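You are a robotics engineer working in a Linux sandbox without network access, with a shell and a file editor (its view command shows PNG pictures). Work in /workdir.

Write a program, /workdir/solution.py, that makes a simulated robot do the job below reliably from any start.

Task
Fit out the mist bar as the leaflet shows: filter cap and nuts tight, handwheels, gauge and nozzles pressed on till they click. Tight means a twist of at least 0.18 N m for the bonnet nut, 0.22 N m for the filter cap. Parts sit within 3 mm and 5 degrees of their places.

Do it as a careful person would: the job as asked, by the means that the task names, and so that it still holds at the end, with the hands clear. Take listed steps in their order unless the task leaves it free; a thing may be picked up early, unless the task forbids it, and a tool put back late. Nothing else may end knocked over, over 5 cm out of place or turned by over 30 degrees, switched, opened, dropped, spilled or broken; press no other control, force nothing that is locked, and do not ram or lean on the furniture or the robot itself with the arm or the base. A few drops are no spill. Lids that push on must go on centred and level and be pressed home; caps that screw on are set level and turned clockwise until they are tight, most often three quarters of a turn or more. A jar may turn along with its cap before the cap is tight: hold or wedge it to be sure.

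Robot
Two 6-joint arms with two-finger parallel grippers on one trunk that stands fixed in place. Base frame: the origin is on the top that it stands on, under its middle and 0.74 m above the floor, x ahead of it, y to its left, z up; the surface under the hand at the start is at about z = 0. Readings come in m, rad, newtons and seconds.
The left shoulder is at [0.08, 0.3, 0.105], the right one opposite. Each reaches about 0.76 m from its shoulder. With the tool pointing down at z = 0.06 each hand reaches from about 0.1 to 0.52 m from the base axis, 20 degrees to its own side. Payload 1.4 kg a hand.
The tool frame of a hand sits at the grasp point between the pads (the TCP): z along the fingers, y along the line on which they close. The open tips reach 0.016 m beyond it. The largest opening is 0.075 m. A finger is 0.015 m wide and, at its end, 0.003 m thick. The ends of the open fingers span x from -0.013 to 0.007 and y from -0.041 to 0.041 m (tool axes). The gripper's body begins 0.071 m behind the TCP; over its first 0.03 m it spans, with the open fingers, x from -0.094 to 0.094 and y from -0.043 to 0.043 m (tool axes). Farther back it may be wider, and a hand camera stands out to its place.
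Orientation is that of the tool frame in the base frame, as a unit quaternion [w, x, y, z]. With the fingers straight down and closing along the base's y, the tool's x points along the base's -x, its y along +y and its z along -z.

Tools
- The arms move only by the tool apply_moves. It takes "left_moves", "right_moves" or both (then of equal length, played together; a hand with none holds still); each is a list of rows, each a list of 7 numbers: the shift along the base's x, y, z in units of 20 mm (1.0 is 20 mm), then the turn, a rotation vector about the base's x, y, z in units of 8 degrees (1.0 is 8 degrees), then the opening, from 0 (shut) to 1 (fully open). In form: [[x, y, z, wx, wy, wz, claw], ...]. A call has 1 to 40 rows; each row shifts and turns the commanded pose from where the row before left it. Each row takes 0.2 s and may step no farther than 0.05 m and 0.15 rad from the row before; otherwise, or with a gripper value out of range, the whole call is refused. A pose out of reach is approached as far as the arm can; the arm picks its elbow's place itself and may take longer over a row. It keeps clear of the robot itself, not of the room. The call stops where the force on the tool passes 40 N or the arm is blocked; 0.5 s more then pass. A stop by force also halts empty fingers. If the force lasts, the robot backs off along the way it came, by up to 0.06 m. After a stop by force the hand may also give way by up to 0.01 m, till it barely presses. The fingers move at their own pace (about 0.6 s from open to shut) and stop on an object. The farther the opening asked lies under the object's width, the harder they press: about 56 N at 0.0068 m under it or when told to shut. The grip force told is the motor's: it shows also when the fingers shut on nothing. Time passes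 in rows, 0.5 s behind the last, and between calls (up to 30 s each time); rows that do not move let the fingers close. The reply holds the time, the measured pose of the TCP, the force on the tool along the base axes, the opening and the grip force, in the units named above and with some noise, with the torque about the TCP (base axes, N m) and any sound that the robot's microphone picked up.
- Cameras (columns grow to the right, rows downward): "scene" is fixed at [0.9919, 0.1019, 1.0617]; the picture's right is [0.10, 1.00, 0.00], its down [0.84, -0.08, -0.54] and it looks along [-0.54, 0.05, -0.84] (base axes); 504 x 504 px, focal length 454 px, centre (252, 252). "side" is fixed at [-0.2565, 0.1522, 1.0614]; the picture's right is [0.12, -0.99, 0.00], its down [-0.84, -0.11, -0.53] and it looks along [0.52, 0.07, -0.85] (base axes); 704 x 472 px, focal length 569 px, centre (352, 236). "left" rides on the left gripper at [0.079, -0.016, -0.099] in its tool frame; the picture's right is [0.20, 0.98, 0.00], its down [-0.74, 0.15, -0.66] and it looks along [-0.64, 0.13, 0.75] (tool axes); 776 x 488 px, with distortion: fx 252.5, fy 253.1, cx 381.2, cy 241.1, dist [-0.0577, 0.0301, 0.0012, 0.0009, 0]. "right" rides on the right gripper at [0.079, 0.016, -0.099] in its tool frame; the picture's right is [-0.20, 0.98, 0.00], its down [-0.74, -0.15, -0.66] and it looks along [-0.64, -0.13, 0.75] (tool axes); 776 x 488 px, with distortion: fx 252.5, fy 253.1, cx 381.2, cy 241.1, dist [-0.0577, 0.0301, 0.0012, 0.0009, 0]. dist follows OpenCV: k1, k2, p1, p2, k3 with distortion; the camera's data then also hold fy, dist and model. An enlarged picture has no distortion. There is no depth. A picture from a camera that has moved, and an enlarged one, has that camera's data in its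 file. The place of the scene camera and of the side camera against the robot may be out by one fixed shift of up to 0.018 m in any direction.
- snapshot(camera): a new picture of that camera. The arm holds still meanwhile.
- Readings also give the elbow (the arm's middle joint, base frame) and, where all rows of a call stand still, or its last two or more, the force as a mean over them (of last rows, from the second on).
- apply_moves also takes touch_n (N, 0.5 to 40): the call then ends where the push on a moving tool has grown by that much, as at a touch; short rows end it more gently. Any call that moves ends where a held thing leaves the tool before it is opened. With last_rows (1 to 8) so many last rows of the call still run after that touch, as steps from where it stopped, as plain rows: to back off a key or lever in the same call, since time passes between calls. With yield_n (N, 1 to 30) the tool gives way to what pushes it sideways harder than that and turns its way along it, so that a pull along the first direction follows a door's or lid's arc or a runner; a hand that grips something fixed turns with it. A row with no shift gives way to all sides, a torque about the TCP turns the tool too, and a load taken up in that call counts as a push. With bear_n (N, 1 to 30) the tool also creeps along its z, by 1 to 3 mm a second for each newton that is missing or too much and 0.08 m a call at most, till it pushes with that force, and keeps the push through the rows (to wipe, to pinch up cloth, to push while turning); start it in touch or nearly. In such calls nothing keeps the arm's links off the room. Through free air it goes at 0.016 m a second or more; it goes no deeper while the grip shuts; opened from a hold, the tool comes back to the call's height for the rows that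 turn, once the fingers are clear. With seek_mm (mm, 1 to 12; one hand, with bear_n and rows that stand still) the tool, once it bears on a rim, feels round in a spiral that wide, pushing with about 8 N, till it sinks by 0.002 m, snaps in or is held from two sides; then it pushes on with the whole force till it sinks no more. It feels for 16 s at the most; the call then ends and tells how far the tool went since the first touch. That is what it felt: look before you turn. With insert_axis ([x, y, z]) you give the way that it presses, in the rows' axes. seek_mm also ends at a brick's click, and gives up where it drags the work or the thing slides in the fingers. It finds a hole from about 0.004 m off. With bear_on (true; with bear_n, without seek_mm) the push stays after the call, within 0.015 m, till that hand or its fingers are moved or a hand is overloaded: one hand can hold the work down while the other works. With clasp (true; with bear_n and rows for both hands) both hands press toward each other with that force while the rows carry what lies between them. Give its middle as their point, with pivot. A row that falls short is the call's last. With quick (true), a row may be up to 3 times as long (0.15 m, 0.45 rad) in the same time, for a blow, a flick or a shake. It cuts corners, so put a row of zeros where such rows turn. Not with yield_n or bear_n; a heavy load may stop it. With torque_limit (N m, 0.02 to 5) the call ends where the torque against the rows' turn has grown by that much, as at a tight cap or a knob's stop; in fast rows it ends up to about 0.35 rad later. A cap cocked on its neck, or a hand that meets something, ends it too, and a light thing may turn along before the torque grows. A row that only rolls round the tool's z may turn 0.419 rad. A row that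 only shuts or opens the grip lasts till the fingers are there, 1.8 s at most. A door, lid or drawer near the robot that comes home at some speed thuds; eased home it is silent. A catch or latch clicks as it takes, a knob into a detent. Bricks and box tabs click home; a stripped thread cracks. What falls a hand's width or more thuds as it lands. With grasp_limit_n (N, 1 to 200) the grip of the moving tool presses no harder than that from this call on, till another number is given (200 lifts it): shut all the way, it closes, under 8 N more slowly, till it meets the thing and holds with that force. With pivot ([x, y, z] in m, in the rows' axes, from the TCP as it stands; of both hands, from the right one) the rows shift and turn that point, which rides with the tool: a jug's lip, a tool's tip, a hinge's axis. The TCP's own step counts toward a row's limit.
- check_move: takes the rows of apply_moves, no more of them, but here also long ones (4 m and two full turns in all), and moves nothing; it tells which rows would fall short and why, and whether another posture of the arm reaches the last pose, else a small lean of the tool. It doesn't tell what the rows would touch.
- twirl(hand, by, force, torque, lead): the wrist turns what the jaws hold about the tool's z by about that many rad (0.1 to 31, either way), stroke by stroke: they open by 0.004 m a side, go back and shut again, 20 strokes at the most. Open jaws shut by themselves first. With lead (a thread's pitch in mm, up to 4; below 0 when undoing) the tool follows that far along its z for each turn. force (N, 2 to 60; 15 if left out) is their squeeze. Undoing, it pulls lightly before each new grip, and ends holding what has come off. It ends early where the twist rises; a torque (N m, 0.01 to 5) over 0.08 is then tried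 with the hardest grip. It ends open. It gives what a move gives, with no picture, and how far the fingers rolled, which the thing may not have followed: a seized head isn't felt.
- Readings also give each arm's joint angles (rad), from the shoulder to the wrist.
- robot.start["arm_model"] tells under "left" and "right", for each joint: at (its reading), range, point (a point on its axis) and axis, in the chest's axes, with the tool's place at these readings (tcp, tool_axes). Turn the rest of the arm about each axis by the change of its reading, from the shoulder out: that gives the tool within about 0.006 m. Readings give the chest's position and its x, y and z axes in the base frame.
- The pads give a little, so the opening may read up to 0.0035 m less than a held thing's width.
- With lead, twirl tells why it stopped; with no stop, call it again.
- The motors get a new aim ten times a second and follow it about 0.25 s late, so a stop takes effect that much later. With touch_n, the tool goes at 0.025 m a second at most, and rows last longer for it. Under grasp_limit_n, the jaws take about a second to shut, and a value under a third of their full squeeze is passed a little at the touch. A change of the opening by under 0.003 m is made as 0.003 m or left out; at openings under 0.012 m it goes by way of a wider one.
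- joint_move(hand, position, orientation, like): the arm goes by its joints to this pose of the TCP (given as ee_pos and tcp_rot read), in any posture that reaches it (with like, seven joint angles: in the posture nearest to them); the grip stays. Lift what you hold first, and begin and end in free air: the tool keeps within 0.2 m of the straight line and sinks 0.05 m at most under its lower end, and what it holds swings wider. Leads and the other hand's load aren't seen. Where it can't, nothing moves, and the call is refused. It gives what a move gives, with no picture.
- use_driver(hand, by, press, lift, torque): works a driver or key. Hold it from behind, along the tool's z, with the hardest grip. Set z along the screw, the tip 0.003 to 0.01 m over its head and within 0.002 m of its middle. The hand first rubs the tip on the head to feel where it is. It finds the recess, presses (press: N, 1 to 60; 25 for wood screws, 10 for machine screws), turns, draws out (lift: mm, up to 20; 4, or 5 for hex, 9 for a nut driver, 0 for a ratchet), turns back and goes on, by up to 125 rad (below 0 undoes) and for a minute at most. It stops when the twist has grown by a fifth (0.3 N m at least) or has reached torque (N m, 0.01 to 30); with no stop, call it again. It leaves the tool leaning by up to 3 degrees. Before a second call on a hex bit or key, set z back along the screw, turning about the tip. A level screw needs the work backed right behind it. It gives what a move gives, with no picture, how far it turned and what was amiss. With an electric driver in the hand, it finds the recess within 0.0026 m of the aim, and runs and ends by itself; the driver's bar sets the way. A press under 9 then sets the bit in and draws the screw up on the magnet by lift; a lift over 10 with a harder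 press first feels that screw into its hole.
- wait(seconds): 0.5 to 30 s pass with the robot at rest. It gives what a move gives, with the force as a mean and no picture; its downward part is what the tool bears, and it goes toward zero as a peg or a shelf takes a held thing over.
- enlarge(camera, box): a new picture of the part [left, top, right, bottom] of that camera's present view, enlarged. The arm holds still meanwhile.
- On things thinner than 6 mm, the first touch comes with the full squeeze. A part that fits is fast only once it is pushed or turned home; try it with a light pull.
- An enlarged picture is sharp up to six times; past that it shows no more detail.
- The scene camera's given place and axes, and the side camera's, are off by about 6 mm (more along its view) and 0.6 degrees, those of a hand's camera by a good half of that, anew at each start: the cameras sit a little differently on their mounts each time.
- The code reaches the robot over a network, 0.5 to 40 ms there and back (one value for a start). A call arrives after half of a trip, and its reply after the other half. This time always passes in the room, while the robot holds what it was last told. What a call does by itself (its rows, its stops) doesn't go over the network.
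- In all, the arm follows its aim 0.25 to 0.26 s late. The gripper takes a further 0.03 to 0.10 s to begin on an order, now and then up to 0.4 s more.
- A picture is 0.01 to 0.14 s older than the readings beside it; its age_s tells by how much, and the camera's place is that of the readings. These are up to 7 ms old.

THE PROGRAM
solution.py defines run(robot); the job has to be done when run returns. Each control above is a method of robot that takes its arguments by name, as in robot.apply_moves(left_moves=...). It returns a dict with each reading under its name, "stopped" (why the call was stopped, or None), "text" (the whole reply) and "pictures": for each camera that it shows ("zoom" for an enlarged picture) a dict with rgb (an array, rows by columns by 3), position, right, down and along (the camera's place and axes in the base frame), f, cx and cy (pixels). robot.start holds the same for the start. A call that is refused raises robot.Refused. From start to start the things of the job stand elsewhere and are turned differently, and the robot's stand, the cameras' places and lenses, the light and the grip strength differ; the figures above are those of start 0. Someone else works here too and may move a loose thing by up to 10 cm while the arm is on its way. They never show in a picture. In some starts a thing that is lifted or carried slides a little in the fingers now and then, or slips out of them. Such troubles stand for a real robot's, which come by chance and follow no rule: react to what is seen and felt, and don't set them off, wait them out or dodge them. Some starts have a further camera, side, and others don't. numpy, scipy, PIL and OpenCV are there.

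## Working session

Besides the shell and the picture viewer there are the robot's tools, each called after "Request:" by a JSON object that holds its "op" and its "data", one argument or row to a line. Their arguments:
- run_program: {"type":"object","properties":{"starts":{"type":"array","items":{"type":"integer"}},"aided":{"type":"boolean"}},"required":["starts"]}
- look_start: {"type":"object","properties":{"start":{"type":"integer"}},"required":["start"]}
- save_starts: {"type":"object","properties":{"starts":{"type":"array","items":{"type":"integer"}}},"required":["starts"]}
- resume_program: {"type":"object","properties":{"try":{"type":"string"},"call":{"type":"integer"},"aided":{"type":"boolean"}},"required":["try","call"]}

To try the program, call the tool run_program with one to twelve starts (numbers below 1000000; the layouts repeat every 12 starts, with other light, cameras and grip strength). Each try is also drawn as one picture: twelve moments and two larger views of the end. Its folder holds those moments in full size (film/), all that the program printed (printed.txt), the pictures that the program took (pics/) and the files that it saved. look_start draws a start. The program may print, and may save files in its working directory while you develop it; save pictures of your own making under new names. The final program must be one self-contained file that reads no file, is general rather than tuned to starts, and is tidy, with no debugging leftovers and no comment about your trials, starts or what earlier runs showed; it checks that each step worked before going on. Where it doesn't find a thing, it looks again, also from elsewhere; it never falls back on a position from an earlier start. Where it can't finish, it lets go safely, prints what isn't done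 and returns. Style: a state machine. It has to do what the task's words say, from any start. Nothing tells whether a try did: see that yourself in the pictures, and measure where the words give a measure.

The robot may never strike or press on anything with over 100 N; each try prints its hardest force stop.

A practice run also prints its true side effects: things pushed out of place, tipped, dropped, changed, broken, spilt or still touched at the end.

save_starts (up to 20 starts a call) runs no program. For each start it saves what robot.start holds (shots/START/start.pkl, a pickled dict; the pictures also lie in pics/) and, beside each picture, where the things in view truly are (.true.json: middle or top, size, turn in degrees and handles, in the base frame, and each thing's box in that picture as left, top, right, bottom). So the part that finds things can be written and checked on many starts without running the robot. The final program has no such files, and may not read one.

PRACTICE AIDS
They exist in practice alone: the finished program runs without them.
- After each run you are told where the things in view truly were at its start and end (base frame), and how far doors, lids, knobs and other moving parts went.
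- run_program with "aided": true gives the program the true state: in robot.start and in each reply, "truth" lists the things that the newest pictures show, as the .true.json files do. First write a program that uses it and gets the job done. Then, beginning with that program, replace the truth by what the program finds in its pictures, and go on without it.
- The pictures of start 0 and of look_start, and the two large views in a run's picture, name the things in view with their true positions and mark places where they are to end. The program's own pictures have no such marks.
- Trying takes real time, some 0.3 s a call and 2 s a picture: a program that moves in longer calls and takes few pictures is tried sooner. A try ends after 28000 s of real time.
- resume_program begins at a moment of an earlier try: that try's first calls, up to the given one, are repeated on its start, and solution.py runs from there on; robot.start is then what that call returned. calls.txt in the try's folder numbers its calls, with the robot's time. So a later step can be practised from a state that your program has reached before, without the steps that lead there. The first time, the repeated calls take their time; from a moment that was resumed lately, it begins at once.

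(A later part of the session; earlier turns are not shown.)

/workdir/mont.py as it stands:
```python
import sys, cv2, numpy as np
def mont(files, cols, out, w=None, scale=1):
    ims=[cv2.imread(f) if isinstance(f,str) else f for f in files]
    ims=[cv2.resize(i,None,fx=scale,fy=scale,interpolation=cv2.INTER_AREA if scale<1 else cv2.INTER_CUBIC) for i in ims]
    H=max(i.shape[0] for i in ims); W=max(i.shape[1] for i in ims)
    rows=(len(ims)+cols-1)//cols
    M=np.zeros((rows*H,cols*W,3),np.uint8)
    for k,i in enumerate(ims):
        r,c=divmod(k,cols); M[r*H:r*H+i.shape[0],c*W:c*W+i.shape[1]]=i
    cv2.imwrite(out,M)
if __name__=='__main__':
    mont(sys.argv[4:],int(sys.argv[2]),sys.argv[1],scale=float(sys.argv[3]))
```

```bash
cd /workdir; cat src/h_find.py
```

```text
# ---------------------------------------------------------------- what is where

CELLS = np.array(list(itertools.product(np.arange(-0.6, 0.72, 0.025), np.arange(-0.37, 0.31, 0.025), [0.01])))


class Thing:
    """A loose thing, where it was last seen, and how far off that may be."""

    def __init__(self, kind, pose, sightings=0):
        self.kind, self.solids, self.pose = kind, kind.solids, pose
        self.blur, self.sightings, self.absences = 0.01, sightings, 0
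        self.level = self.middle[2]

    @property
    def middle(self):
        return carry(self.pose, self.kind.middle)

    @property
    def lying(self):
        return abs(self.pose[2, 2]) < 0.7

    @property
    def askew(self):
        return angle_between(self.righted()[:3, 2], self.pose[:3, 2]) > 2.5 * DEG

    def righted(self):
        """Its pose, tilted about its middle to the nearest of the ways in which it rests on a level top."""
        axis = self.pose[:3, 2]
        rest = min(self.kind.rests, key=lambda rest: abs(rest[2, 2] - axis[2]))
        turn = turn_onto(axis, np.r_[axis[:2] / (norm(axis[:2]) + 1e-9) * rest[0, 2], rest[2, 2]])
        return frame(turn, self.middle) @ shifted(self.pose, -self.middle)


class Scene:
    """The arms, the bar with what has been fitted to it, and the loose things."""

    def __init__(self, robot):
        self.calibration = Calibration()
        self.arms = [Arm(robot, side, self.calibration) for side in SIDES]
        self.loose, self.fitted, self.astray = [], [], set()
        self.unseen = np.ones(len(CELLS))
        self.floor = 0.1

    @property
    def bar(self):
        return self.calibration.bar()

    def all_of(self, kind):
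        return [thing for thing in self.loose if thing.kind is kind]

    def other(self, arm):
        return self.arms[arm is self.arms[0]]

    def look(self, arm, points=None, margin=0.01, closest=6, slip=None):
        """A picture from a hand. `slip` is how far the arm's readings are known to be off in this posture."""
        view = arm.look(points, margin, closest)
        view.other_joints = self.other(arm).joints
        if slip is not None:
            view.pose, view.slip = inverse(slip) @ view.pose, slip
        return view

    def robot_in(self, view):
        """The robot's own bodies as they stood when a picture was taken."""
        arm, other = view.arm, self.other(view.arm)
        tool = view.pose @ inverse(arm.camera_in_tool())
        bodies = [Body(fingers(view.gap) + PALM, tool), Body(STAND, np.eye(4))]
        for side, joints in ((arm.side, arm.true(view.reading)), (other.side, view.other_joints)):
            links = link_poses(side, joints)
            bodies += [Body(ARM_FOOT, frame(None, shoulder(side) * [1, 1, 0]))] + [Body(solids, links[i]) for i, solids in LIMBS]
        bodies.append(Body(fingers(OPEN) + PALM + WRIST, links[-1]))
        return bodies + ([Body(arm.held.solids, tool @ arm.held.in_tool)] if arm.held else [])

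    def fixed(self, bar):
        return [Body(BAR + HOSE + WALL, bar)] + [Body(thing.solids, bar @ thing.pose) for thing in self.fitted]

    def see_fingers(self, view):
        """Learns the camera's mount from the fingers in a picture."""
        def seen(state):
            return view.pose @ inverse(view.arm.camera_in_tool(state))

        def guess(pose, reach):
            line, doubt = unit(pose[:3, 3] - view.pose[:3, 3]), doubt_about(view.pose, pose, 4 * MM, 6 * MM)
            fits = [Fit(view, Body(solids, shifted(pose, line * by * reach)), palm, doubt, reach) for by in (0, -0.35, 0.35, -0.7, 0.7)]
            return max(fits, key=lambda fit: fit.match).pose

        solids, palm = fingers(view.gap), [Body(PALM, seen(None))]
        return self.calibration.learn(view, solids, seen, palm, doubt_of(0.3 * MM, 0.25 * DEG), guess, 0.56)

    def spot_bar(self, views):
        """Finds the bar by its row of coloured sockets."""
        best, found = 0.0, None
        for view in views:
            backdrop = Backdrop(view, self.robot_in(view))
            blue, orange = ([view.on_level(pixel, 0.045)[0] for pixel, _, _ in backdrop.spots(HUES.index(hue), 2.5 * MM)]
                            for hue in ("blue", "orange"))
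            for a, b, end in itertools.product(blue, orange, (0, 3)):
                if abs(norm(a - b) - 0.07) < 0.018:
                    along = (b - a) * (1 if end == 0 else -1)
                    pose = frame(rot_z(math.atan2(along[1], along[0])), a * [1, 1, 0]) @ inverse(at_mm(*NOZZLES_AT[end][0]))
                    pose = backdrop.slide(BAR_SKIN, pose, 0.015, 5 * DEG, (0.07, 0.03, 0))
                    (gain,), (agree,), (seen,) = backdrop.rate(BAR_SKIN, pose[None])
                    if agree > 0.3 and seen > 0.5 and gain * agree > best:
                        best, found = gain * agree, pose
        if found is not None:
            self.calibration.state[:3] = *found[:2, 3], math.atan2(found[1, 0], found[0, 0])
        return found is not None

    def see_bar(self, view):
        """Learns from the bar in a picture, and shifts the view so that it agrees with the bar's pose."""
        def seen(state):
            return view.pose @ inverse(view.arm.camera(view.reading, state)) @ self.calibration.bar(state)

        def guess(pose, reach):
            return pose if reach < 6 * MM else Backdrop(view, others).slide(BAR_SKIN, pose, 3 * reach, 4 * DEG, (0.05, 0.03, 0))

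        view.pose = view.arm.camera(view.reading)
        others = self.robot_in(view) + self.fixed(self.bar)[1:] + [Body(HOSE, self.bar)] + self.loose
        noise = doubt_about(view.pose, self.bar, 0.5 * MM, 0.17 * DEG) + doubt_of(0.3 * MM, 0.08 * DEG)
        fit = self.calibration.learn(view, BAR, seen, others, noise, guess)
        view.pose = view.arm.camera(view.reading) if fit is None else self.bar @ inverse(fit.pose) @ view.pose
        view.slip = view.arm.camera(view.reading) @ inverse(view.pose)
        slopes = self.calibration.slopes(seen)[3:]
        view.waver = 0.002 + (fit is None) * 0.002 + math.sqrt(np.trace(slopes @ self.calibration.doubt @ slopes.T))
        return fit

    def gap_to_props(self, kind, pose):
        """How far a part is from the bar and the other things on which it may lean."""
        props = [Body(BAR + HOSE, self.bar)] + [thing for thing in self.loose if thing.kind in FIXTURES]
        return clearance(placed(pose, part_balls(kind)), [obstacle for prop in props for obstacle in obstacles_of(prop)])

    def measure(self, view, thing, others, sag=0.0):
        """Fits a resting thing to a view: as lying level or, where it may lean on something and that fits better, as tilted.
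        Unless the camera's height is in doubt by some sag, it is slid along the line of sight to what it rests on."""
        kind, sight = thing.kind, thing.middle - view.pose[:3, 3]
        down, reach = (not sag) * sight / max(-sight[2], 0.5 * norm(sight)), 2 * MM + 3 * norm(sight) / view.f
        if kind in FIXTURES:
            doubt = doubt_of([0.01, 0.01, MM], np.array([0.3, 0.3, 6]) * DEG)
        else:
            doubt = doubt_of([5 * MM, 5 * MM, sag or MM], np.array([0.4, 0.4, 10 if thing.lying else 0.4]) * DEG)
        level = shifted(thing.righted(), (-UP if sag else down) * (thing.middle[2] - thing.level))
        fit = Fit(view, Body(thing.solids, level), others, doubt, reach, thing.righted())
        fit.pose = shifted(fit.pose, down * (carry(fit.pose, kind.middle)[2] - thing.level))
        if kind in PARTS and (thing.askew or thing.lying and self.gap_to_props(kind, thing.pose) < 3 * MM + sag):
            leaning = Fit(view, thing, others, doubt_of(np.array([5, 5, 4]) * MM, np.array([8, 8, 10]) * DEG), reach)
            if leaning.match > fit.match + 0.07:
                fit, lowest = leaning, carry(leaning.pose, kind.skin.points)[:, 2].min()
                fit.pose = shifted(fit.pose, down * lowest * (lowest < 9 * MM))
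        sound = fit.match > 0.4 and fit.points > 6
        if sound:
            thing.pose, thing.blur = fit.pose, blur_at(view, thing)
        return fit.match * sound

    def find_again(self, view, thing):
        """Measures a thing from near, about where it is expected, level or else propped up, and tells whether it is there.
        What it seems to lie too high or too low is put down to the arm, and the view is shifted by that."""
        kind, before = thing.kind, thing.pose
        others = self.robot_in(view) + self.fixed(self.bar) + self.beside(thing)
        backdrop, best, middle = Backdrop(view, others), (0.8, before, thing.blur), frame(None, thing.middle)
        turn = 6 * DEG * thing.lying

        def guesses():
            yield before, 1.45
            yield backdrop.slide(kind.skin, before, 0.012, turn, kind.middle), 1.35
            for tilt in (0.3 * DEG, 12 * DEG):
                for pose in backdrop.likely(kind.skin, before, doubt_about(middle, before, [0.01, 0.01, 0.005], [tilt, tilt, turn + tilt])):
                    yield pose, 1.25
            yield backdrop.slide(kind.skin, before, 0.035, 2 * turn, kind.middle), 0

        for thing.pose, enough in guesses():
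            match = self.measure(view, thing, others, 4 * MM) and self.measure(view, thing, others, 4 * MM)
            _, (agree,), (seen,) = backdrop.rate(kind.skin, thing.pose[None])
            note('again', kind.name, enough, match, agree, (thing.pose - before)[:3, 3] * 1e3)  #D
            credible = seen > 0.3 and (match or abs(thing.middle[2] - middle[2, 3]) < MM)
            score = (max(match, 0.15) + agree - 0.2 * thing.askew * (not thing.lying)) * bool(credible)
            best = max(best, (score, thing.pose, thing.blur), key=lambda found: found[0])
            if best[0] > enough:
                break
        found, thing.pose, thing.blur = best[0] > 0.8, *best[1:]
        lowest = carry(thing.pose, kind.skin.points)[:, 2].min()
        rise = np.clip(-lowest * (lowest < 9 * MM) if thing.askew else thing.level - thing.middle[2], -0.012, 0.012) * UP
        thing.pose, view.pose, view.slip = shifted(thing.pose, rise), shifted(view.pose, rise), view.slip @ frame(None, -rise)
        thing.sightings += found
        return found

    def miss(self, place, reach=0.13):
        """Notes that something may lie unseen near a place."""
        self.unseen[np.linalg.norm(carry(self.bar, CELLS)[:, :2] - place[:2], axis=1) < reach] = 4

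    def see_seat(self, view, seat):
        """Shifts a view so that it agrees with the post of a seat and with what stands on it. Tells whether that worked."""
        def here(pose):
            return norm(pose[:2, 3] - seat.pose[:2, 3]) < 5 * MM and pose[2, 2] > 0.9

        solids = [solid for solid in BAR if isinstance(solid, Lathe) and here(solid.pose)]
        others = [Body([solid for solid in BAR + HOSE + WALL if solid not in solids], self.bar)] + self.robot_in(view) + self.loose
        others += [Body(thing.solids, self.bar @ thing.pose) for thing in self.fitted if not here(thing.pose)]
        solids += [thing.solids[0].moved(thing.pose) for thing in self.fitted if here(thing.pose)]
        mouth = self.bar @ shifted(seat.pose, (seat.entry - seat.home) * UP)
        fit = Fit(view, Body(solids, self.bar), others, doubt_about(mouth, self.bar, 1.2 * MM, 0.3 * DEG), 4 * MM)
        note('seat', round(fit.match, 2), round(fit.points), (carry(inverse(mouth) @ fit.pose @ inverse(self.bar), mouth[:3, 3])) * 1e3)  #D
        shot(view, 'seat', [Body(solids, fit.pose)], others)  #D
        if fit.match > 0.35 and fit.points > 15:
            view.pose = self.bar @ inverse(fit.pose) @ view.pose
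            view.slip = view.arm.camera(view.reading) @ inverse(view.pose)
        return fit.match > 0.35 and fit.points > 15

    def see_held(self, view, slant):
        """Fits the held part, which may be out of line with the pads by about a slant, to a view. Tells whether that worked,
        or else whether its hues plainly show it to be where it was."""
        arm, held = view.arm, view.arm.held
        tool = view.pose @ inverse(arm.camera_in_tool())
        others = self.robot_in(view)[:-1] + self.fixed(self.bar) + self.loose
        pose, pinch = tool @ held.in_tool, tool @ frame(None, (0, 0, 0.009))
        fits = [Fit(view, Body(held.solids, pose), others, doubt_about(pinch, pose, np.array([1.5, 0.5, 1.5]) * MM, np.array([1, 4, 1]) * DEG), 3 * MM)]
        plain = False
        if fits[0].match < 0.6:
            backdrop, doubt = Backdrop(view, others), doubt_about(pinch, pose, np.array([6, 0.7, 6]) * MM, [slant, 14 * DEG, slant])
            fits += [Fit(view, Body(held.solids, pose), others, doubt, 4 * MM, guess) for guess in backdrop.likely(held.kind.skin, pose, doubt)]
            agrees = backdrop.rate(held.kind.skin, np.array([fit.pose for fit in fits] + [pose]))[1]
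            for fit, agree in zip(fits, agrees):
                fit.match *= agrees.max() < 0.75 or agree > agrees.max() - 0.15
            plain = agrees[-1] > 0.9
        fit = max(fits, key=lambda fit: (fit.match + 0.06 * (fit is fits[0])) * fit.points ** 0.3)
        note('held', fits.index(fit) + 1, round(fit.match, 2), round(fit.points), step_between(held.in_tool, inverse(tool) @ fit.pose) * 1e3, plain)  #D
        shot(view, 'held', [Body(held.solids, fit.pose)], others)  #D
        sound = fit.match > 0.45 and fit.points > 15
        if sound:
            held.in_tool = inverse(tool) @ fit.pose
        return sound or plain

    def see_fitted(self, view, thing):
        """Measures a part that has been let go on its seat. Tells whether it is there."""
        others = self.robot_in(view) + self.fixed(self.bar)
        fits, guesses = [], [(shifted(thing.pose, higher * MM * UP), 1 + higher / 2) for higher in (0, 6, 14)]
        if thing.kind is RING:
            guesses[1:] = [(thing.pose @ frame(rot_z(spin)) @ frame(rot_x(18 * DEG), (0, -1.3 * MM, 0.011)), 6) for spin in SPINS[::3]]
        for pose, tilt in guesses:
            fits.append(Fit(view, Body(thing.solids, pose), others, doubt_of(np.array([0.8, 0.8, 4]) * MM, tilt * DEG), 4 * MM))
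            note('fitted', tilt, fits[-1].match, fits[-1].points, step_between(thing.pose, fits[-1].pose) * 1e3)  #D
            if fits[-1].match > 0.7:
                break
        fit = max(fits, key=lambda fit: fit.match * fit.points ** 0.3)
        shot(view, 'fitted', [Body(thing.solids, fit.pose)], others)  #D
        if fit.match > 0.45 and fit.points > 12:
            thing.pose = fit.pose
        return thing.pose is fit.pose

    def notice(self, view, groups=(FIXTURES, PARTS), sure=None):
        """Follows up the known loose things in a picture, but for one that is sure, and looks for new ones."""
        fixed = self.robot_in(view) + self.fixed(self.bar)
        backdrop = Backdrop(view, fixed)
        for kinds in groups:
            known = [thing for thing in self.loose if thing.kind in kinds]
            for thing in sorted(known, key=lambda thing: norm(thing.middle - view.pose[:3, 3])):
                if thing is sure or self.follow_up(backdrop, thing, fixed):
                    backdrop.add(thing, thing.kind)
                else:
                    self.loose.remove(thing)
                    self.miss(thing.middle, 0.13 * (thing.sightings > 1))
            for hue in dict.fromkeys(kind.hue for kind in kinds):
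                self.discover(backdrop, [kind for kind in kinds if kind.hue == hue], fixed)
        for twins in itertools.combinations(list(self.loose), 2):
            if twins[0].kind is twins[1].kind and norm(twins[0].middle - twins[1].middle) < 8 * MM and set(twins) <= set(self.loose):
                self.loose.remove(twins[twins[1] is not sure])
        for rack, ring in itertools.product(self.all_of(SMALL_RACK), self.all_of(RING)):
            if carry(inverse(rack.pose), ring.middle)[0] < 0 and ring.pose[2, 3] > 0.9 * PEG_STEP:
                rack.pose = rack.pose @ frame(rot_z(math.pi))
        if PARTS in groups:
            self.cover(backdrop)

    def cover(self, backdrop):
        """Notes which places of the table a picture has shown."""
        view, cells = backdrop.view, carry(self.bar, CELLS)
        sight = sight_of(view, cells, view.zoom)
        pixels = np.where(sight[:, None] > 0, view.project(cells)[0], 0).astype(int) // backdrop.GRAIN
        bare = backdrop.paint[pixels[:, 1], pixels[:, 0]] == PAINT["table"]
        near = np.linalg.norm(cells - view.pose[:3, 3], axis=1) < backdrop.far[pixels[:, 1], pixels[:, 0]] + 0.03
        self.unseen *= 1 - sight * np.where(bare, 0.9, np.where(near, 0.7, 0.15))
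        view.open_cells = (sight > 0) & bare

    def beside(self, thing):
        return [other for other in self.loose if other is not thing and norm(other.middle - thing.middle) < other.kind.reach + thing.kind.reach + 0.08]

    def follow_up(self, backdrop, thing, fixed):
        """Tells whether a thing may still be where it was, and takes its pose from this picture if that is the better one."""
        view, kind = backdrop.view, thing.kind
        blur = blur_at(view, thing)
        _, (agree,), (seen,) = backdrop.rate(kind.skin, thing.pose[None])
        if seen < 0.45 or blur > 0.008:
            return True
        pose = thing.pose
        if agree < 0.8:
            pose = backdrop.slide(kind.skin, pose, 1.5 * (thing.blur + blur), 5 * DEG * (thing.lying or kind in FIXTURES), kind.middle)
            agree = backdrop.rate(kind.skin, pose[None])[1][0]
        if agree < (0.6 if kind in FIXTURES else 0.25):
            proven = thing.sightings > 1
            return seen < 0.7 or blur > max((2.5 - proven) * thing.blur, 0.004) or proven and agree > (0.2 if kind in FIXTURES else -0.1)
        thing.sightings += 1
        if blur < 1.1 * thing.blur and seen > 0.6:
            before, thing.pose = thing.pose, pose
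            if not self.measure(view, thing, fixed + self.beside(thing)):
                thing.pose = before
        return True

    def discover(self, backdrop, kinds, fixed):
        """Tries the kinds of one hue on each spot of that hue that nothing known explains."""
        view, tried = backdrop.view, []
        for _ in range(12):
            spots = [spot for spot in backdrop.spots(kinds[0].hue, 0.3 * min(kind.spot for kind in kinds))
                     if all(norm(spot[0] - pixel) > 4 for pixel in tried) and on_top(self.bar, spot[2])]
            if not spots:
                return
            pixel, size, place = max(spots, key=lambda spot: spot[1])
            tried.append(pixel)
            guesses = [self.guess(backdrop, kind, rest, level, pixel) for kind in kinds if 0.3 < size / kind.spot < 7
                       for rest, level in self.ways_to_rest(kind, place)]
            for _, thing in sorted(filter(None, guesses), key=lambda guess: -guess[0])[:2]:
                if self.measure(view, thing, fixed + self.beside(thing)) and self.admit(thing):
                    backdrop.add(thing, thing.kind)
                    break

    def level_at(self, place):
        """The height of the table, the plate or the rack under a place."""
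        tops = obstacles_of(Body(BAR[:1], self.bar)) + [obstacles_of(rack)[0] for rack in self.loose if rack.kind in RACKS]
        return max([2 * top.half[2] for top in tops if top.distance(np.array([[*place[:2], top.pose[2, 3]]]))[0] < 0], default=0.0)

    def ways_to_rest(self, kind, place):
        """The rests and levels in which a kind is looked for near a place: the unusual ones only if one has gone astray."""
        ways = [(kind.rests[0], PEG_STEP * (kind is RING))]
        if kind in self.astray or kind in (BLUE, ORANGE):
            ways += [(rest, level) for rest in kind.rests for level in {0.0, self.level_at(place)}][kind is not RING:]
        return ways

    def admit(self, thing):
        """Takes in a new thing unless it would be inside another; of two that clash, the one seen better stays."""
        def depth_in(body):
            points = carry(thing.pose, thing.kind.skin.points[::3])
            return -min(obstacle.distance(points).min() for obstacle in obstacles_of(body))

        if max(map(depth_in, self.fixed(self.bar))) > 4 * MM + thing.blur:
            return False
        leaflets = [Body(EASEL, leaflet.pose) for leaflet in self.all_of(LEAFLET)]
        if thing.kind in PARTS and any(under(easel, thing.middle) for easel in leaflets):
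            return False
        clashes = [other for other in self.beside(thing) if (other.kind in PARTS) == (thing.kind in PARTS) and (
            depth_in(other) > 3 * MM or norm(other.middle - thing.middle) < 0.7 * min(other.kind.reach, thing.kind.reach))]
        if any(other.blur * (1.2 if other.kind is thing.kind else 0.6) < thing.blur for other in clashes):
            return any(other.kind is thing.kind for other in clashes)
        self.loose = [other for other in self.loose if other not in clashes] + [thing]
        if thing.kind is LEAFLET:
            self.loose = [other for other in self.loose if other is thing or not under(Body(EASEL, thing.pose), other.middle)]
        return True

    def guess(self, backdrop, kind, rest, level, pixel):
        """The pose in which a kind, resting in one way, best explains a spot, if that is a likely one."""
        view, skin = backdrop.view, kind.skin
        round_ = isinstance(kind, PartKind) and abs(rest[2, 2]) > 0.7
        poses = frames(turns(2, np.arange(0, 360, 360 if round_ else 15) * DEG), [0, 0, level]) @ rest
        keys = np.flatnonzero(LIKENESS[skin.paint, kind.hue] > 0)
        keys = keys[np.linspace(0, len(keys) - 1, 60 if round_ else 16).astype(int)]
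        points = skin.points[keys] @ np.swapaxes(poses[:, :3, :3], 1, 2) + poses[:, None, :3, 3]
        shifts = view.on_level(np.tile(pixel, (points[..., 0].size, 1)), points[..., 2].ravel()) - points.reshape(-1, 3)
        poses = frames(np.eye(3), shifts) @ poses.repeat(len(keys), 0)
        pose = poses[np.argmax(backdrop.rate(skin, poses)[0])]
        pose = backdrop.slide(skin, pose, 0.3 * kind.reach, 0 if round_ else 8 * DEG, kind.middle)
        (gain,), (agree,), (seen,) = backdrop.rate(skin, pose[None])
        thing = Thing(kind, pose)
        if agree < 0.5 or seen < 0.55 or gain < 0.25 * backdrop.area(skin, pose) or blur_at(view, thing) > 0.008:
            return None
        if level not in (0, PEG_STEP) and abs(level - self.level_at(thing.middle)) > 2 * MM:
            return None
        return gain * agree * (1 if rest is kind.rests[0] else 0.85), thing


def on_top(bar, place):
    x, y, _ = carry(inverse(bar), place)
    return -0.7 < x < 0.8 and -0.42 < y < 0.33 and place[2] < 0.03


def under(body, place):
    return obstacles_of(body)[0].distance(place[None])[0] < 0


def blur_at(view, thing):
    """How far off a thing's place may be when it is taken from this view."""
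    toward = view.pose[:3, 3] - thing.middle
    return 0.4 * MM + norm(toward) * (0.5 * view.waver + 0.001 + 0.7 / view.f) / max(unit(toward)[2], 0.2) ** 0.7


def sight_of(view, cells, zoom=1.0):
    """How well (0 to 1) a view shows each of some places on the table."""
    pixels, depth = view.project(cells)
    toward = view.pose[:3, 3] - cells
    return (view.shows(pixels, 20) & (depth > 0.03)) * np.clip(toward[:, 2] / (toward ** 2).sum(1) * zoom ** 0.7 / 2.2, 0, 1) ** 2


def past_fingers(view, points):
    """Which points a whole picture from the hand shows above or beside the fingers."""
    pixels, depth = view.project(points)
    across, down = np.abs(pixels[:, 0] / view.width - 0.5), pixels[:, 1] / view.height
    return view.shows(pixels, 20) & (depth > 0.03) & ((down < 0.4) | (across > 0.3))
```

```bash
cd /workdir; cat dev/lg.sh dev/ev.sh; cat dev/pv.py; dev/lg.sh 045 44 1020 1120 | cut -c1-220 | head -80
```

```text
#!/bin/bash
# lg.sh RUN START from to [extra grep -v pattern]
awk -v a=$3 -v b=$4 '$1>=a && $1<=b' /workdir/runs/$1_start$2/log.txt | grep -v "^[0-9]* t[0-9]* > \|held 1 0.[6789]\| F [0-9]\| seat 0.[6-9]\|sight  $\| fitted \| bar 0.[789]\| twist ${5:+\\|$5}" | sed 's/ t[0-9]* / /' | cut -c1-140
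#!/bin/bash
# ev.sh RUN START from to : events only
awk -v a=$3 -v b=$4 '$1>=a && $1<=b' /workdir/runs/$1_start$2/log.txt | grep -a -E "MOVE|MISSED|LOST|BAULK|SET|LEAVE|LOOSEN|NOT|GIVE|REFUSED|CRASH|INSPECT| gap |ring tip|ring down|cut short|no move|rethink:${5:+|$5}" | sed -e 's/ t[0-9]* / /' -e 's/ h \[[^]]*\]//' -e 's/ force [0-9.]* / /' -e 's/skew 0 //' -e 's/\.[0-9]\+\([] ]\)/\1/g' -e 's/array//g' | uniq -f1 | cut -c1-105
"""Views of a run from its pics/ folder and checkpoints: at(run, n) -> job, view (the picture taken at call n)"""
from t23 import *
import json,re,glob
from mont import mont
def job_at(run,n,after=True):
    fs=sorted(glob.glob(f'/workdir/runs/{run}/c*.pkl')); ns=[int(re.search(r'c(\d+)_',f).group(1)) for f in fs]
    k=min(m for m in ns if m>=n) if after else max(m for m in ns if m<=n)
    return ckpt.load([f for f,m in zip(fs,ns) if m==k][0],Fake)[0]
def pic_near(run,pose):
    best=None
    for f in sorted(glob.glob(f'/workdir/runs/{run}/pics/*_zoom.json')):
        j=json.load(open(f)); d=norm(np.array(j['position'])-pose[:3,3])+.1*norm(np.array(j['along'])-pose[:3,2])
        if best is None or d<best[0]-1e-9: best=(d,f,j)
    return best
def pics_of(run): return sorted(glob.glob(f'/workdir/runs/{run}/pics/*_zoom.png'))
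def at(run,n):
    """the checkpoint must be at the same posture as the picture"""
    job=job_at(run,n); arm=job.move.arm; sc=job.scene
    shot_=cv2.resize(cv2.imread(sorted(glob.glob(f'/workdir/runs/{run}/s{n:04d}_*.jpg'))[0]),(97,61),interpolation=cv2.INTER_AREA).astype(float)
    raw=tool_pose(arm.side,arm.read)@arm.mount; c=[]
    for f in pics_of(run):
        j=json.load(open(f[:-3]+'json'))
        if norm(np.array(j['position'])-raw[:3,3])<.04: c.append((np.abs(cv2.resize(cv2.imread(f),(97,61),interpolation=cv2.INTER_AREA)-shot_).mean(),f,j))
    _,f,j=min(c,key=lambda x:x[0]); j['rgb']=cv2.imread(f)[:,:,::-1]
    v=View(j,arm.camera((arm.read,arm.lag))@(inverse(raw)@picture_pose(j) if norm(np.array(j['position'])-raw[:3,3])>.001 else np.eye(4))); v.arm,v.reading,v.gap,v.zoom=arm,(arm.read,arm.lag),arm.gap,j['f']/253; v.other_joints=sc.other(arm).joints; v.note=str(n)
    return job,v
def draw(v,bodies,others=(),gamma=1.,scale=1,all_=False):
    im=(255*(v.picture['rgb'][:,:,::-1]/255.)**gamma).astype(np.uint8); im=cv2.resize(im,None,fx=scale,fy=scale,interpolation=cv2.INTER_CUBIC)
    for b in bodies:
        px=v.project(contours_of(b,v.pose[:3,3])[0])[0] if all_ else Outline(v,b,list(others),7.0).pixels
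        for p in px: cv2.circle(im,tuple(int(x) for x in ((p+.5)*scale-.5)*8),7,(255,0,255),-1,cv2.LINE_AA,3)
    cv2.putText(im,v.note,(4,16),0,.6,(0,0,255),2); return im
1020    dip 6.25 left -0.591 gave -0.0646 calls 3 lead 0.856
1021 down [-1. 0.3 -1.1] [0.2 0.8 -0.1]
1022 gap 18.7 width 20 force 50.8 [0. 0.1 0. 0.1 -0. 0.2]
1031    dip 13.6 left 9.4 gave 1.74 calls 3 lead 2.32
1032 put down [1.3 -3.3 0.5]
1036 again blue nozzle 1.45 0 -0.189 [0. 0. 0.]
1036 again blue nozzle 1.35 0 -0.121 [9.7 3. 0. ]
1036 again blue nozzle 1.25 0 -0.17 [9.7 8.6 -6.4]
1036 again blue nozzle 1.25 0 -0.106 [8.2 3.1 -2.8]
1036 again blue nozzle 1.25 0 -0.132 [5.9 3.6 0.6]
1036 again blue nozzle 1.25 0 -0.044 [4.5 6.1 -6. ]
1036 again blue nozzle 1.25 0 -0.0461 [4.5 4.7 -0. ]
1036 again blue nozzle 1.25 0 0.0107 [4.3 8.3 1.7]
1036 again blue nozzle 0 0 -0.463 [61.1 19.8 0. ]
1036 NOT THERE
1041 MOVE blue nozzle [243.9 -104.3 9.1] left tilt 67.5 h [0. 0. 61.6] skew 0 cost 3.82 table [282.7 -16.2 0. ]
1046 again blue nozzle 1.45 0.769 0.84 [-4.3 3.4 -1.3]
1046 seen [-4. 3. -0.1] slip [0. -0. -1.4] arm off [4.8 -5.3 0.3 -5.7 -11.9 9. ]
1048 again blue nozzle 1.45 0.87 0.801 [-0.6 -1.1 -1.3]
1048 seen [-4.6 1.9 -0.1] slip [-0. -0. -1.3] arm off [-0.2 1.3 -1.2 4.1 -1.9 1. ]
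1049 near [-0.1 -0.4 8.1] for 7.8
1054    dip 7.62 left -0.136 gave -0.137 calls 4 lead 0.901
1055 down [-0.5 -0.6 -0.1] [0.4 0.1 -0.1]
1056 gap 18.7 width 20 force 51.4 [0.2 -0.2 0.2 -0.6 -0.7 -0. ]
1065    dip 14.9 left 7.49 gave 1.78 calls 4 lead 1.11
1066 put down [-2.8 1.4 -1.2]
1070 again blue nozzle 1.45 0.803 0.534 [-0.9 -0.7 -1.5]
1070 again blue nozzle 1.35 0.803 0.534 [-0.9 -0.7 -1.5]
1070 again blue nozzle 1.25 0.813 0.534 [-0.9 -0.7 -1.5]
1070 MOVE blue nozzle [279.9 -15.9 40.2] left tilt 7.5 h [0. 0. 61.6] skew 0 cost 5.46 table [207.1 -65.3 0. ]
1074 again blue nozzle 1.45 0.78 0.478 [2. 3.4 -2.7]
1074 again blue nozzle 1.35 0.782 0.482 [1.9 3.4 -2.7]
1074 again blue nozzle 1.25 0.778 0.48 [2. 3.4 -2.7]
1074 seen [0.6 3.5 -0. ] slip [0.5 -1.4 -1.8] arm off [-0.3 -4.1 1.8 0.4 24. 1.7]
1075 near [0. 0.6 4.5] for 6.27
1078    dip 4.53 left 0.541 gave -0.0725 calls 3 lead 0.934
1079 down [-0.5 0.9 0.5] [0.8 0.3 -0.3]
1080 gap 18.7 width 20 force 51 [0. -0. 0. -0. -0. -0.]
1091    dip 16.7 left 9.39 gave 0.578 calls 6 lead 1.77
1092 put down [0.2 2.1 0.5]
1096 again blue nozzle 1.45 0.878 0.532 [0.8 1. -1.1]
1096 again blue nozzle 1.35 0.878 0.532 [0.8 1. -1.1]
1096 MOVE blue nozzle [208.3 -62.7 40.2] left tilt 7.5 h [0. 0. 61.6] skew 0 cost 8.02 table [184.2 110. 0. ]
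1100 again blue nozzle 1.45 0.661 0.549 [-0.9 0.6 -0.7]
1100 again blue nozzle 1.35 0.661 0.549 [-0.9 0.6 -0.7]
1100 again blue nozzle 1.25 0.662 0.554 [-0.9 0.6 -0.7]
1100 again blue nozzle 1.25 0.656 0.551 [-0.9 0.6 -0.7]
1100 again blue nozzle 1.25 0.656 0.555 [-0.9 0.6 -0.7]
1100 again blue nozzle 1.25 0.653 0.563 [-0.9 0.5 -0.7]
1100 again blue nozzle 1.25 0.658 0.513 [-0.8 0.4 -0.9]
1100 again blue nozzle 1.25 0.656 0.541 [-0.9 0.5 -0.8]
1100 again blue nozzle 0 0.659 0.546 [-0.9 0.6 -0.6]
1100 seen [-1.2 1.5 -0. ] slip [1.1 -0.6 0.4] arm off [0.2 -0.5 0.4 18.2 5.6 -5.7]
1101 near [-0.9 0. 6.2] for 6.44
1107    dip 6.13 left 0.587 gave -0.169 calls 5 lead 1.11
1108 down [-0.8 -0.6 0.6] [0.6 0.2 -0. ]
1109 gap 18.7 width 20 force 50.7 [0.2 0. -0. -0.2 -0.1 0.5]
1111 held 1 0.55 85 [0.8 -0.2 -0.5 0.6 15.5 0. ] False
1117    dip 14.1 left 11.7 gave 1.88 calls 3 lead 2.46
1118 put down [-0.7 1.1 3. ]
```

```bash
cd /workdir; cat src/j_grasp.py
```

```text
# ---------------------------------------------------------------- grasps

PAD = np.array([(6.5, 15.5), (-6.5, 15.5), (-29.6, -12.6), (6.5, -12.6)]) * MM
CORNER, TIP = np.array([6.5, 0, 15.5]) * MM, np.array([0, 0, 15.5]) * MM
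SPINS = np.arange(36) * 10 * DEG
RISE, DEEPEST = 0.035, 0.0125
RING_WALL, RING_MIDDLE, RING_OPENING = 4.6 * MM, 25.4 * MM, 8 * MM


class Grasps:
    """Ways to hold a kind: its pose in the tool, the width and the point at which it is pinched, the tool's tilt against
    its axis, and a cost. Each is made from a tilt, a height on the part, a depth in the fingers and a spin."""

    def __init__(self, found):
        self.in_tool, self.width, self.pinch, self.ways, self.cost = map(np.array, zip(*found))
        self.tilt = self.ways[:, 0]

    @property
    def endwise(self):
        return abs(self.in_tool[0, 1, 2]) > 0.75

    def only(self, in_tool):
        """The one grasp that the hand has on a part."""
        twin = copy.copy(self)
        twin.in_tool, twin.pinch, twin.ways = in_tool[None], np.zeros((1, 3)), np.zeros((1, 4))
        twin.tilt = np.arccos(-in_tool[2:3, 2].clip(-1, 1))
        return twin

    def tools(self, skew):
        """The tool's pose against the part for each grasp and spin. With a skew the fingers come at a slant, and
        turn the part into line as they close."""
        pinch = frames(np.eye(3), self.pinch)
        slants = frames(turns(0, np.where(self.pinch[:, 1] > 0, -skew, skew)), np.zeros(3))
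        return frames(turns(2, SPINS + self.ways[:, 3:]), np.zeros(3)) @ (pinch @ slants @ np.linalg.inv(self.in_tool @ pinch))[:, None]


def by_wall():
    """The ring keeps round when its wall is pinched between the corners of the pads."""
    for tilt, side in itertools.product(np.r_[0:30:10, 30:76:3] * DEG, (1, -1)):
        rot = rot_y(math.pi + tilt)
        centre = CORNER + [0, side * RING_MIDDLE, 0] - rot @ [max(0.012 * (tilt - 45 * DEG), -6.5 * MM), 0, 0.5 * MM]
        yield frame(rot, centre), RING_WALL, (0, -side * RING_MIDDLE, 3 * MM), (tilt, 0, 0, 0), min((tilt / DEG - 45) ** 2 / 100, 6)


def by_ends():
    """A standing cartridge that is too far off for level fingers is pinched between its top and the underside of its collar."""
    for tilt, slant, spin, side in itertools.product(np.arange(-30, 31, 5) * DEG, np.array([62, 65, 68]) * DEG, (0, 5 * DEG), (1, -1)):
        across, collar = np.array([0, side * math.cos(slant), math.sin(slant)]), np.array([0, -side * 11.3, 25.6]) * MM
        width = (np.array([0, side * 5, 57.5]) * MM - collar) @ across
        pinch = collar + across * width / 2
        in_tool = frame(rot_y(math.pi + tilt) @ rot_x(-side * slant), (0, 0, 0.012)) @ frame(None, -pinch)
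        yield in_tool, width, pinch, (tilt, 0, 0, spin), 2 + (tilt / (20 * DEG)) ** 2 + (slant - 62 * DEG) / (4 * DEG)


def by_side(kind, ways):
    """Grasps across a round stretch; they cost more as the touch gets shorter and nearer to the fingertips."""
    own, edges = obstacles_of(Body(kind.solids, np.eye(4))), np.roll(PAD, -1, 0) - PAD
    for radius, low, high in kind.holds:
        wider = [drum for drum in own if drum.half[0] > radius + 1.5 * MM]
        lines = np.array([[(x, 0, z) for z in np.arange(low + 0.25 * MM, high, 0.5 * MM)] for x in (-2 * MM, 0, 2 * MM)])
        hand = hand_balls("left", 2 * radius)
        for way in ways[(ways[:, 1] > low) & (ways[:, 1] <= high) & (ways[:, 2] <= DEEPEST)]:
            tilt, height, depth, _ = way
            in_tool = frame(rot_y(math.pi + tilt), (0, 0, depth)) @ frame(None, (0, 0, -height))
            x, _, z = carry(in_tool, lines).T[..., None]
            touch = ((z - PAD[:, 1]) * edges[:, 0] > (x - PAD[:, 0]) * edges[:, 1]).all(-1).sum(0).min() * 0.5 * MM
            balls = placed(inverse(in_tool), hand)
            if touch >= min(7 * MM, 0.7 * (high - low)) and clearance(balls, wider) > 2 * MM < clearance(balls[2 * len(FINGER_BALLS):], own):
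                cost = 3 * (1 - min(touch / min(0.018, high - low), 1)) + np.interp(depth, (0.008, 0.011, DEEPEST), (0, 0.4, 1.9))
                yield in_tool, 2 * radius, height * UP, way, cost


@functools.cache
def grasps_of(kind):
    """The usual grasps on a kind."""
    if kind is RING:
        return Grasps(by_wall())
    heights = np.concatenate([np.linspace(low + 2 * MM, high, 3 + int((high - low) / 0.012)) for _, low, high in kind.holds])
    return Grasps(by_side(kind, np.array(list(itertools.product(np.arange(-180, 180, 7.5) * DEG, heights, (0.008, 0.011, DEEPEST), [0])))))


def shortfall(value, least, enough, slack=0.0):
    """A cost of 0 for a value that is enough, rising to 1 at the least, and endless more than some slack beyond that."""
    share = np.maximum(enough - value, 0) / (enough - least)
    return np.where(share > 1 + slack, np.inf, share ** 2)


def levelled(pose):
    """The same pose of a turned part, spun so that its y is level."""
    across = np.cross(UP, pose[:3, 2]) if abs(pose[2, 2]) < 0.95 else np.cross(pose[:3, 2], [1, 0, 0])
    return frame(np.c_[np.cross(unit(across), pose[:3, 2]), unit(across), pose[:3, 2]], pose[:3, 3])


def tool_costs(room, tools, opening, rise, wanted=True, touching=False, closing=0.0, taking=False):
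    """What it costs to bring the hand straight down to each of some poses: endless where it can't be done.
    Where the fingertips are meant to touch, only the rest of the hand has to be clear. A fingertip may stand
    on the table if it lifts off as the fingers close by so much. To take a part, the hand may lean on its way."""
    costs, hand = np.full(tools.shape[:-2], np.inf), hand_balls(room.side, opening)
    short = functools.partial(shortfall, slack=room.slack)
    index = np.nonzero((tools[..., 2, 2] < -0.1) & wanted)
    low, inside = room.arm.solve(tools[index])
    high, above = room.arm.solve(room.arm.raised(tools[index], rise) if taking else frame(None, rise * UP) @ tools[index])
    cost = 3 * short(np.minimum(inside, above + 0.01), 0.03, 0.15)
    for tool, weight in room.arm.failures:
        cost += weight * np.exp(-np.linalg.norm((tools[index] - tool)[:, :3] * [1, 1, 1, 15], axis=(1, 2)) ** 2 / 0.3)
    live = np.flatnonzero(np.isfinite(cost))
    tips = hand[:, 2] > -0.008
    heights = tools[index][live, 2, :3] @ hand[:, :3].T + tools[index][live, 2, 3:] - hand[:, 3]
    lowest = heights[:, tips].min(1) + touching
    cost[live] += 3 * (lowest < 0) + 1.5 * short(lowest + np.abs(tools[index][live, 2, 1]) * np.broadcast_to(closing, costs.shape)[index][live] / 2, 0, 3 * MM)
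    cost[live] += 2 * short(heights[:, ~tips].min(1), 2.5 * MM, 8 * MM)
    for joints in (low, high):
        live = np.flatnonzero(np.isfinite(cost))
        if len(live) and not touching:
            cost[live] += 4 * short(clearance(placed(tool_pose(room.side, joints[live]), hand[tips]), room.things, 6 * MM), 0.5 * MM, 6 * MM)
        live = np.flatnonzero(np.isfinite(cost))
        if len(live):
            cost[live] += 4 * short(clearance(arm_balls(room.side, joints[live], hand[~tips]), room.things, 0.012), 2.5 * MM, 0.012)
    live = np.flatnonzero(np.isfinite(cost))
    if len(live):
        cost[live] += 4 * short(room.from_robot(low[live], hand), -3 * MM, 0.015)
    costs[index] = cost
    return costs


class Station:
    """A pose of a part at which an arm takes it or lets it go, and the cost of each grasp and spin there."""

    def __init__(self, room, kind, pose, spare, rise=RISE, wanted=None, skew=0.0, grasps=None, taking=False):
        self.arm, self.grasps, self.pose, self.skew = room.arm, grasps or grasps_of(kind), levelled(pose), skew
        if room.arm.held:
            self.grasps = self.grasps.only(room.arm.held.in_tool)
        self.opening = ring_opening(skew) if kind is RING else OPEN if self.grasps.endwise else min(2 * kind.radius + spare, OPEN)
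        self.tools, self.rise, self.taking = self.pose @ self.grasps.tools(skew), rise, taking
        self.closing = (self.opening - self.grasps.width[:len(self.tools), None]) * (abs(pose[2, 2]) < 0.7 and not room.arm.held)
        self.costs = self.costs_at(room, kind, self.pose, self.tools, self.closing, True if wanted is None else wanted[:, None])
        self.costs += 6 * self.tools[..., 2, 1] ** 2

    def costs_at(self, room, kind, pose, tools, closing, wanted=True):
        if self.skew and kind is not RING:
            room = copy.copy(room)
            room.things = room.things + obstacles_of(Body(kind.solids, pose))
        return tool_costs(room, tools, self.opening, self.rise, wanted, kind is RING, closing, self.taking)

    @property
    def best(self):
        return self.costs.min(1)

    @property
    def least(self):
        return (self.best + self.grasps.cost).min()

    def tool(self, grasp):
        return self.tools[grasp, np.argmin(self.costs[grasp])]

    def allows(self, scene, thing, tool, grasp):
        """Tells whether the hand still has room, or nearly, to come down to a pose by a thing."""
        tools = frames(np.eye(3), np.outer([0, 1, 2], MM * UP)) @ tool
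        return np.isfinite(self.costs_at(Room(scene, self.arm, [thing], 0.55), thing.kind, thing.pose, tools, self.closing[grasp, 0])).any()


def ring_opening(skew):
    """The opening round the ring's wall. At a slant it is such that the lower finger stands on the rack."""
    return 2 * (0.011 - 2.5 * MM * math.cos(skew)) / math.sin(skew) - 6 * MM if skew else RING_OPENING


def hidden(room, tools, point, radius):
    """How much (0 to 1) other things hide a point from the hand's camera; those within a radius of it don't count."""
    way = (tools @ room.arm.camera_in_tool())[..., :3, 3] - point
    shares = np.minimum(np.arange(radius, 0.14, 0.008) / np.linalg.norm(way[..., :2], axis=-1)[..., None], 1)
    points = point + way[..., None, :] * shares[..., None]
    return np.clip(0.5 - clearance(np.concatenate([points, np.zeros(points.shape[:-1] + (1,))], -1), room.things, 6 * MM) / 0.012, 0, 1)


def sight_costs(room, tools, seat):
    """What it costs that the hand's camera sees the post of a seat from low down, past the held part or past other things."""
    post = carry(room.scene.bar @ seat.pose, (min(seat.entry, 0.06) - 5 * MM - seat.home) * UP)
    way = (tools @ room.arm.camera_in_tool())[..., :3, 3] - post
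    slope = np.interp(np.arctan2(way[..., 2], np.linalg.norm(way[..., :2], axis=-1)) / DEG, (20, 45, 66, 78), (4, 0, 0, 8))
    return 4 * hidden(room, tools, post, 0.036) + slope * (seat.kind is not RING)


def seat_station(room, seat, wanted=None):
    """The station at a seat. There the tool should stand steeply, see well, and for a thread have room to turn clockwise."""
    lowest = seat.entry + 2 * MM if seat.kind is RING else seat.home
    pose = shifted(room.scene.bar @ seat.pose, (lowest - seat.home) * UP)
    station = Station(room, seat.kind, pose, 0.012 if seat.fixing == "screw" else 0.008, seat.over - lowest + 0.012, wanted)
    station.costs += 2.5 * station.grasps.tilt[:, None] ** 2
    if seat.fixing == "screw":
        ahead = np.cumprod([np.roll(station.costs < 9, step, 1) for step in range(13)], 0)
        station.costs = station.costs + 5 * shortfall((ahead.sum(0) - 1) * SPINS[1], 25 * DEG, 120 * DEG)
    live = np.isfinite(station.costs)
    if live.any() and seat.fixing == "press":
        joints = room.arm.solve(station.tools[live])[0]
        strained = joints + torques_for(room.side, joints, pushing(pose[:3, 3], 24)) / STIFFNESS
        station.costs[live] += 30 * np.maximum(0.03 - room.arm.inside(strained), 0)
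        station.costs += 24 * np.maximum(np.abs(station.grasps.tilt[:, None]) - 45 * DEG, 0)
    if live.any():
        station.costs[live] += sight_costs(room, frame(None, (seat.entry + 5 * MM - lowest) * UP) @ station.tools[live], seat)
    return station


class Move:
    """A part, and the grasp with which one arm takes it from one station to another (a seat, or a place on the table)."""

    def __init__(self, thing, pick, put, seat=None):
        self.thing, self.arm, self.pick, self.put, self.seat = thing, pick.arm, pick, put, seat
        costs = pick.best + put.best + pick.grasps.cost
        self.grasp, self.parallax = np.argmin(costs), np.zeros(3)
        self.cost = costs[self.grasp] + 3 * (thing.sightings == 0)


def pick_option(room, thing, slant=None, grasps=None):
    """A station at which a part lies: the usual one, or one where the fingers open less widely or come at a slant."""
    kind, skew = thing.kind, slant or 0.0
    spare = 0.013 if slant is None else 0.01 + 0.04 * abs(skew) if skew else 0.006
    station = Station(room, kind, thing.pose, spare, skew=skew, grasps=grasps, taking=True)
    station.costs += 0 if slant is None else 3 + abs(skew) / ((24 if thing.lying else 12) * DEG) if skew else 2
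    live = np.isfinite(station.costs)
    if live.any():
        station.costs[live] += 5 * hidden(room, room.arm.raised(station.tools[live], RISE), thing.middle, 0.02)
    return station


def most_skew(thing):
    """How far the closing fingers can be relied on to turn a part into line."""
    return (28 if thing.kind.height < 3 * thing.kind.radius else 60 if thing.lying else 15) * DEG


def refined(room, thing, station):
    """A station that is bred from another, which may be short of room, by varying its best grasp ever more finely."""
    chance, loose = np.random.default_rng(0), Room(room.scene, room.arm, [thing], 2.0)
    for spread in np.geomspace(1.5, 0.2, 16):
        way = station.grasps.ways[np.argmin(station.best + station.grasps.cost)]
        ways = np.r_[[way], way + spread * chance.normal(0, [5 * DEG, 3 * MM, 1.5 * MM, 4 * DEG], (50, 4))]
        slant = np.clip(station.skew + spread * chance.normal(0, 5 * DEG), -most_skew(thing), most_skew(thing)) if station.skew else 0.0
        station = min(station, pick_option(loose, thing, slant, Grasps(by_side(thing.kind, ways))), key=lambda option: option.least)
    return pick_option(Room(room.scene, room.arm, [thing], 0.4), thing, station.skew, station.grasps)


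def pick_station(scene, arm, thing):
    """The station at which a part is taken best. The harder it is to get at, the more ways are tried."""
    room, kind = Room(scene, arm, [thing]), thing.kind
    options = [pick_option(room, thing)]
    if (options[0].best < 1).mean() < 0.2 and kind is not RING:
        options.append(pick_option(room, thing, 0.0))
    best = min(options, key=lambda station: -np.exp(-station.best / 2).sum())
    if best.least < 7 or norm(thing.middle - shoulder(arm.side)) > 0.82:
        return best
    if kind is RING:
        return min(best, pick_option(room, thing, 45 * DEG), key=lambda station: station.least)
    if kind is CARTRIDGE and not thing.lying:
        best = min(best, pick_option(Room(scene, arm, [thing], 0.4), thing, grasps=Grasps(by_ends())), key=lambda station: station.least)
    loose, slants = Room(scene, arm, [thing], 2.0), np.arange(12 * DEG, most_skew(thing) + DEG, 12 * DEG)
    for group in ([0.0], slants, -slants):
        start = min((pick_option(loose, thing, slant) for slant in group), key=lambda station: station.least)
        if start.least < 2 * best.least:
            best = min(best, refined(room, thing, start), key=lambda station: station.least)
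    return best


def free_places(scene, thing, rests, chance, count):
    """Poses in which a part could be laid on a clear, well seen bit of the table, the handiest first."""
    cells = carry(scene.bar, CELLS[scene.unseen < 0.3]) * [1, 1, 0]
    room = Room(scene, scene.arms[0], [thing])
    taken = room.things + room.robot + room.foot + [obstacles_of(Body(EASEL, leaflet.pose), 0.03)[0] for leaflet in scene.all_of(LEAFLET)]
    space = clearance(np.c_[cells + [0, 0, 0.015], np.zeros(len(cells))][:, None], taken, 0.1) - thing.kind.reach
    out = np.array([np.linalg.norm(cells[:, :2] - shoulder(side)[:2], axis=1) for side in SIDES])
    handy = (space > 0.02) & (np.abs(out - 0.39).min(0) < 0.13) & (out.min(0) > 0.2) & (cells[:, 0] > 0.12)
    costs = 3 * shortfall(space, 0, 0.06) + 3 * np.linalg.norm(cells - thing.middle, axis=1) + chance.uniform(0, 1.5, len(cells))
    for index in itertools.islice(itertools.cycle(np.flatnonzero(handy)[np.argsort(costs[handy])][:count]), count):
        rest = rests[chance.integers(len(rests))]
        yield frame(rot_z(chance.uniform(-math.pi, math.pi)), cells[index]) @ frame(None, -carry(rest, thing.kind.middle) * [1, 1, 0]) @ rest, costs[index] / 2


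def handy_rests(thing):
    """The ways in which a part is laid down on its way: upright, or on its side if it is long or has to be turned over."""
    kind = thing.kind
    return [rest for rest in kind.rests if rest[2, 2] > 0.9 or rest[2, 2] > -0.5 and (thing.pose[2, 2] < -0.5 or kind.height > 5 * kind.radius)]


def picks_of(scene, things):
    """The things and the stations at which they can be taken, the easiest first."""
    picks = [(thing, pick_station(scene, arm, thing)) for thing in things for arm in scene.arms]
    return sorted(((thing, pick) for thing, pick in picks if np.isfinite(pick.best).any()), key=lambda pair: pair[1].least)


def relays(scene, thing, pick, puts, chance, later):
    """Moves to places on the table, each with the cost of going on from there, in a later scene, to one of some stations."""
    for pose, cost in free_places(scene, thing, handy_rests(thing), chance, 48):
        move = Move(thing, pick, Station(Room(scene, pick.arm, [thing]), thing.kind, pose, 0.012, wanted=np.isfinite(pick.best), grasps=pick.grasps))
        if np.isfinite(move.cost):
            laid = Thing(thing.kind, pose, 1)
            onward = [Move(laid, Station(Room(later, put.arm, [thing]), thing.kind, pose, 0.013, wanted=np.isfinite(put.best)), put) for put in puts]
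            move.cost += cost + 3 + min([next_move.cost for next_move in onward] + [30])
            yield move


def cheapest(moves, enough=11):
    """The first of some moves that is cheap enough, or else the cheapest that can be made."""
    best = None
    for move in moves:
        best = move if move.cost < (best.cost if best else np.inf) else best
        if move.cost < enough:
            break
    return best


def plan_move(scene, seat, chance):
    """The best move that brings a part to a seat, or to a place from which that can be done."""
    on_it = [thing for thing in scene.all_of(seat.kind) if norm((thing.middle - (scene.bar @ seat.pose)[:3, 3])[:2]) < 0.03]
    puts = [seat_station(Room(scene, arm, on_it), seat) for arm in scene.arms]
    puts = [put for put in puts if np.isfinite(put.best).any()]
    picks = picks_of(scene, on_it or scene.all_of(seat.kind)) if puts else []
    direct = [Move(thing, pick, put, seat) for thing, pick in picks for put in puts if put.arm is pick.arm and put.grasps is pick.grasps]
    return cheapest(itertools.chain(sorted(direct, key=lambda move: move.cost),
                                    *(relays(scene, thing, pick, puts, chance, scene) for thing, pick in picks[:2])))


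def effort(scene, thing):
    """What the easiest grasp on a thing costs."""
    return min((pick.least for _, pick in picks_of(scene, [thing])), default=np.inf)


def plan_relay(scene, thing, chance, later):
    """The best move that lays a part down in a handier place."""
    seat = next(seat for seats in STEPS for seat in seats if seat.kind is thing.kind)
    puts = [seat_station(Room(later, arm), seat) for arm in scene.arms]
    return cheapest(move for _, pick in picks_of(scene, [thing]) for move in relays(scene, thing, pick, puts, chance, later))


def without_parts(scene):
    bare = copy.copy(scene)
    bare.loose = [thing for thing in scene.loose if thing.kind in FIXTURES]
    return bare


def plan_rescue(scene, thing, chance):
    """A move that takes a part out from where the parts on the bar would later hem it in, or None if there is no need."""
    step, own = next((index, seat) for index, seats in enumerate(STEPS) for seat in seats if seat.kind is thing.kind)
    later = without_parts(scene)
    later.fitted = [Thing(seat.kind, seat.pose) for seats in STEPS[:step + 1] for seat in seats if seat is not own]
    then = effort(later, thing)
    return None if then < 6 or then <= effort(scene, thing) + 1.2 else plan_relay(scene, thing, chance, later)


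def plan_clearing(scene, kind, chance):
    """A move that takes another part out of the way of the hand that would grasp one of a kind, or None."""
    for thing, pick in picks_of(without_parts(scene), scene.all_of(kind)):
        hand = placed(pick.tool(np.argmin(pick.best + pick.grasps.cost)), hand_balls(pick.arm.side, pick.opening))
        for other in scene.loose:
            if other.kind in PARTS and other is not thing and clearance(hand, obstacles_of(other)) < 8 * MM:
                if move := plan_relay(scene, other, chance, scene):
                    return move
    return None
```

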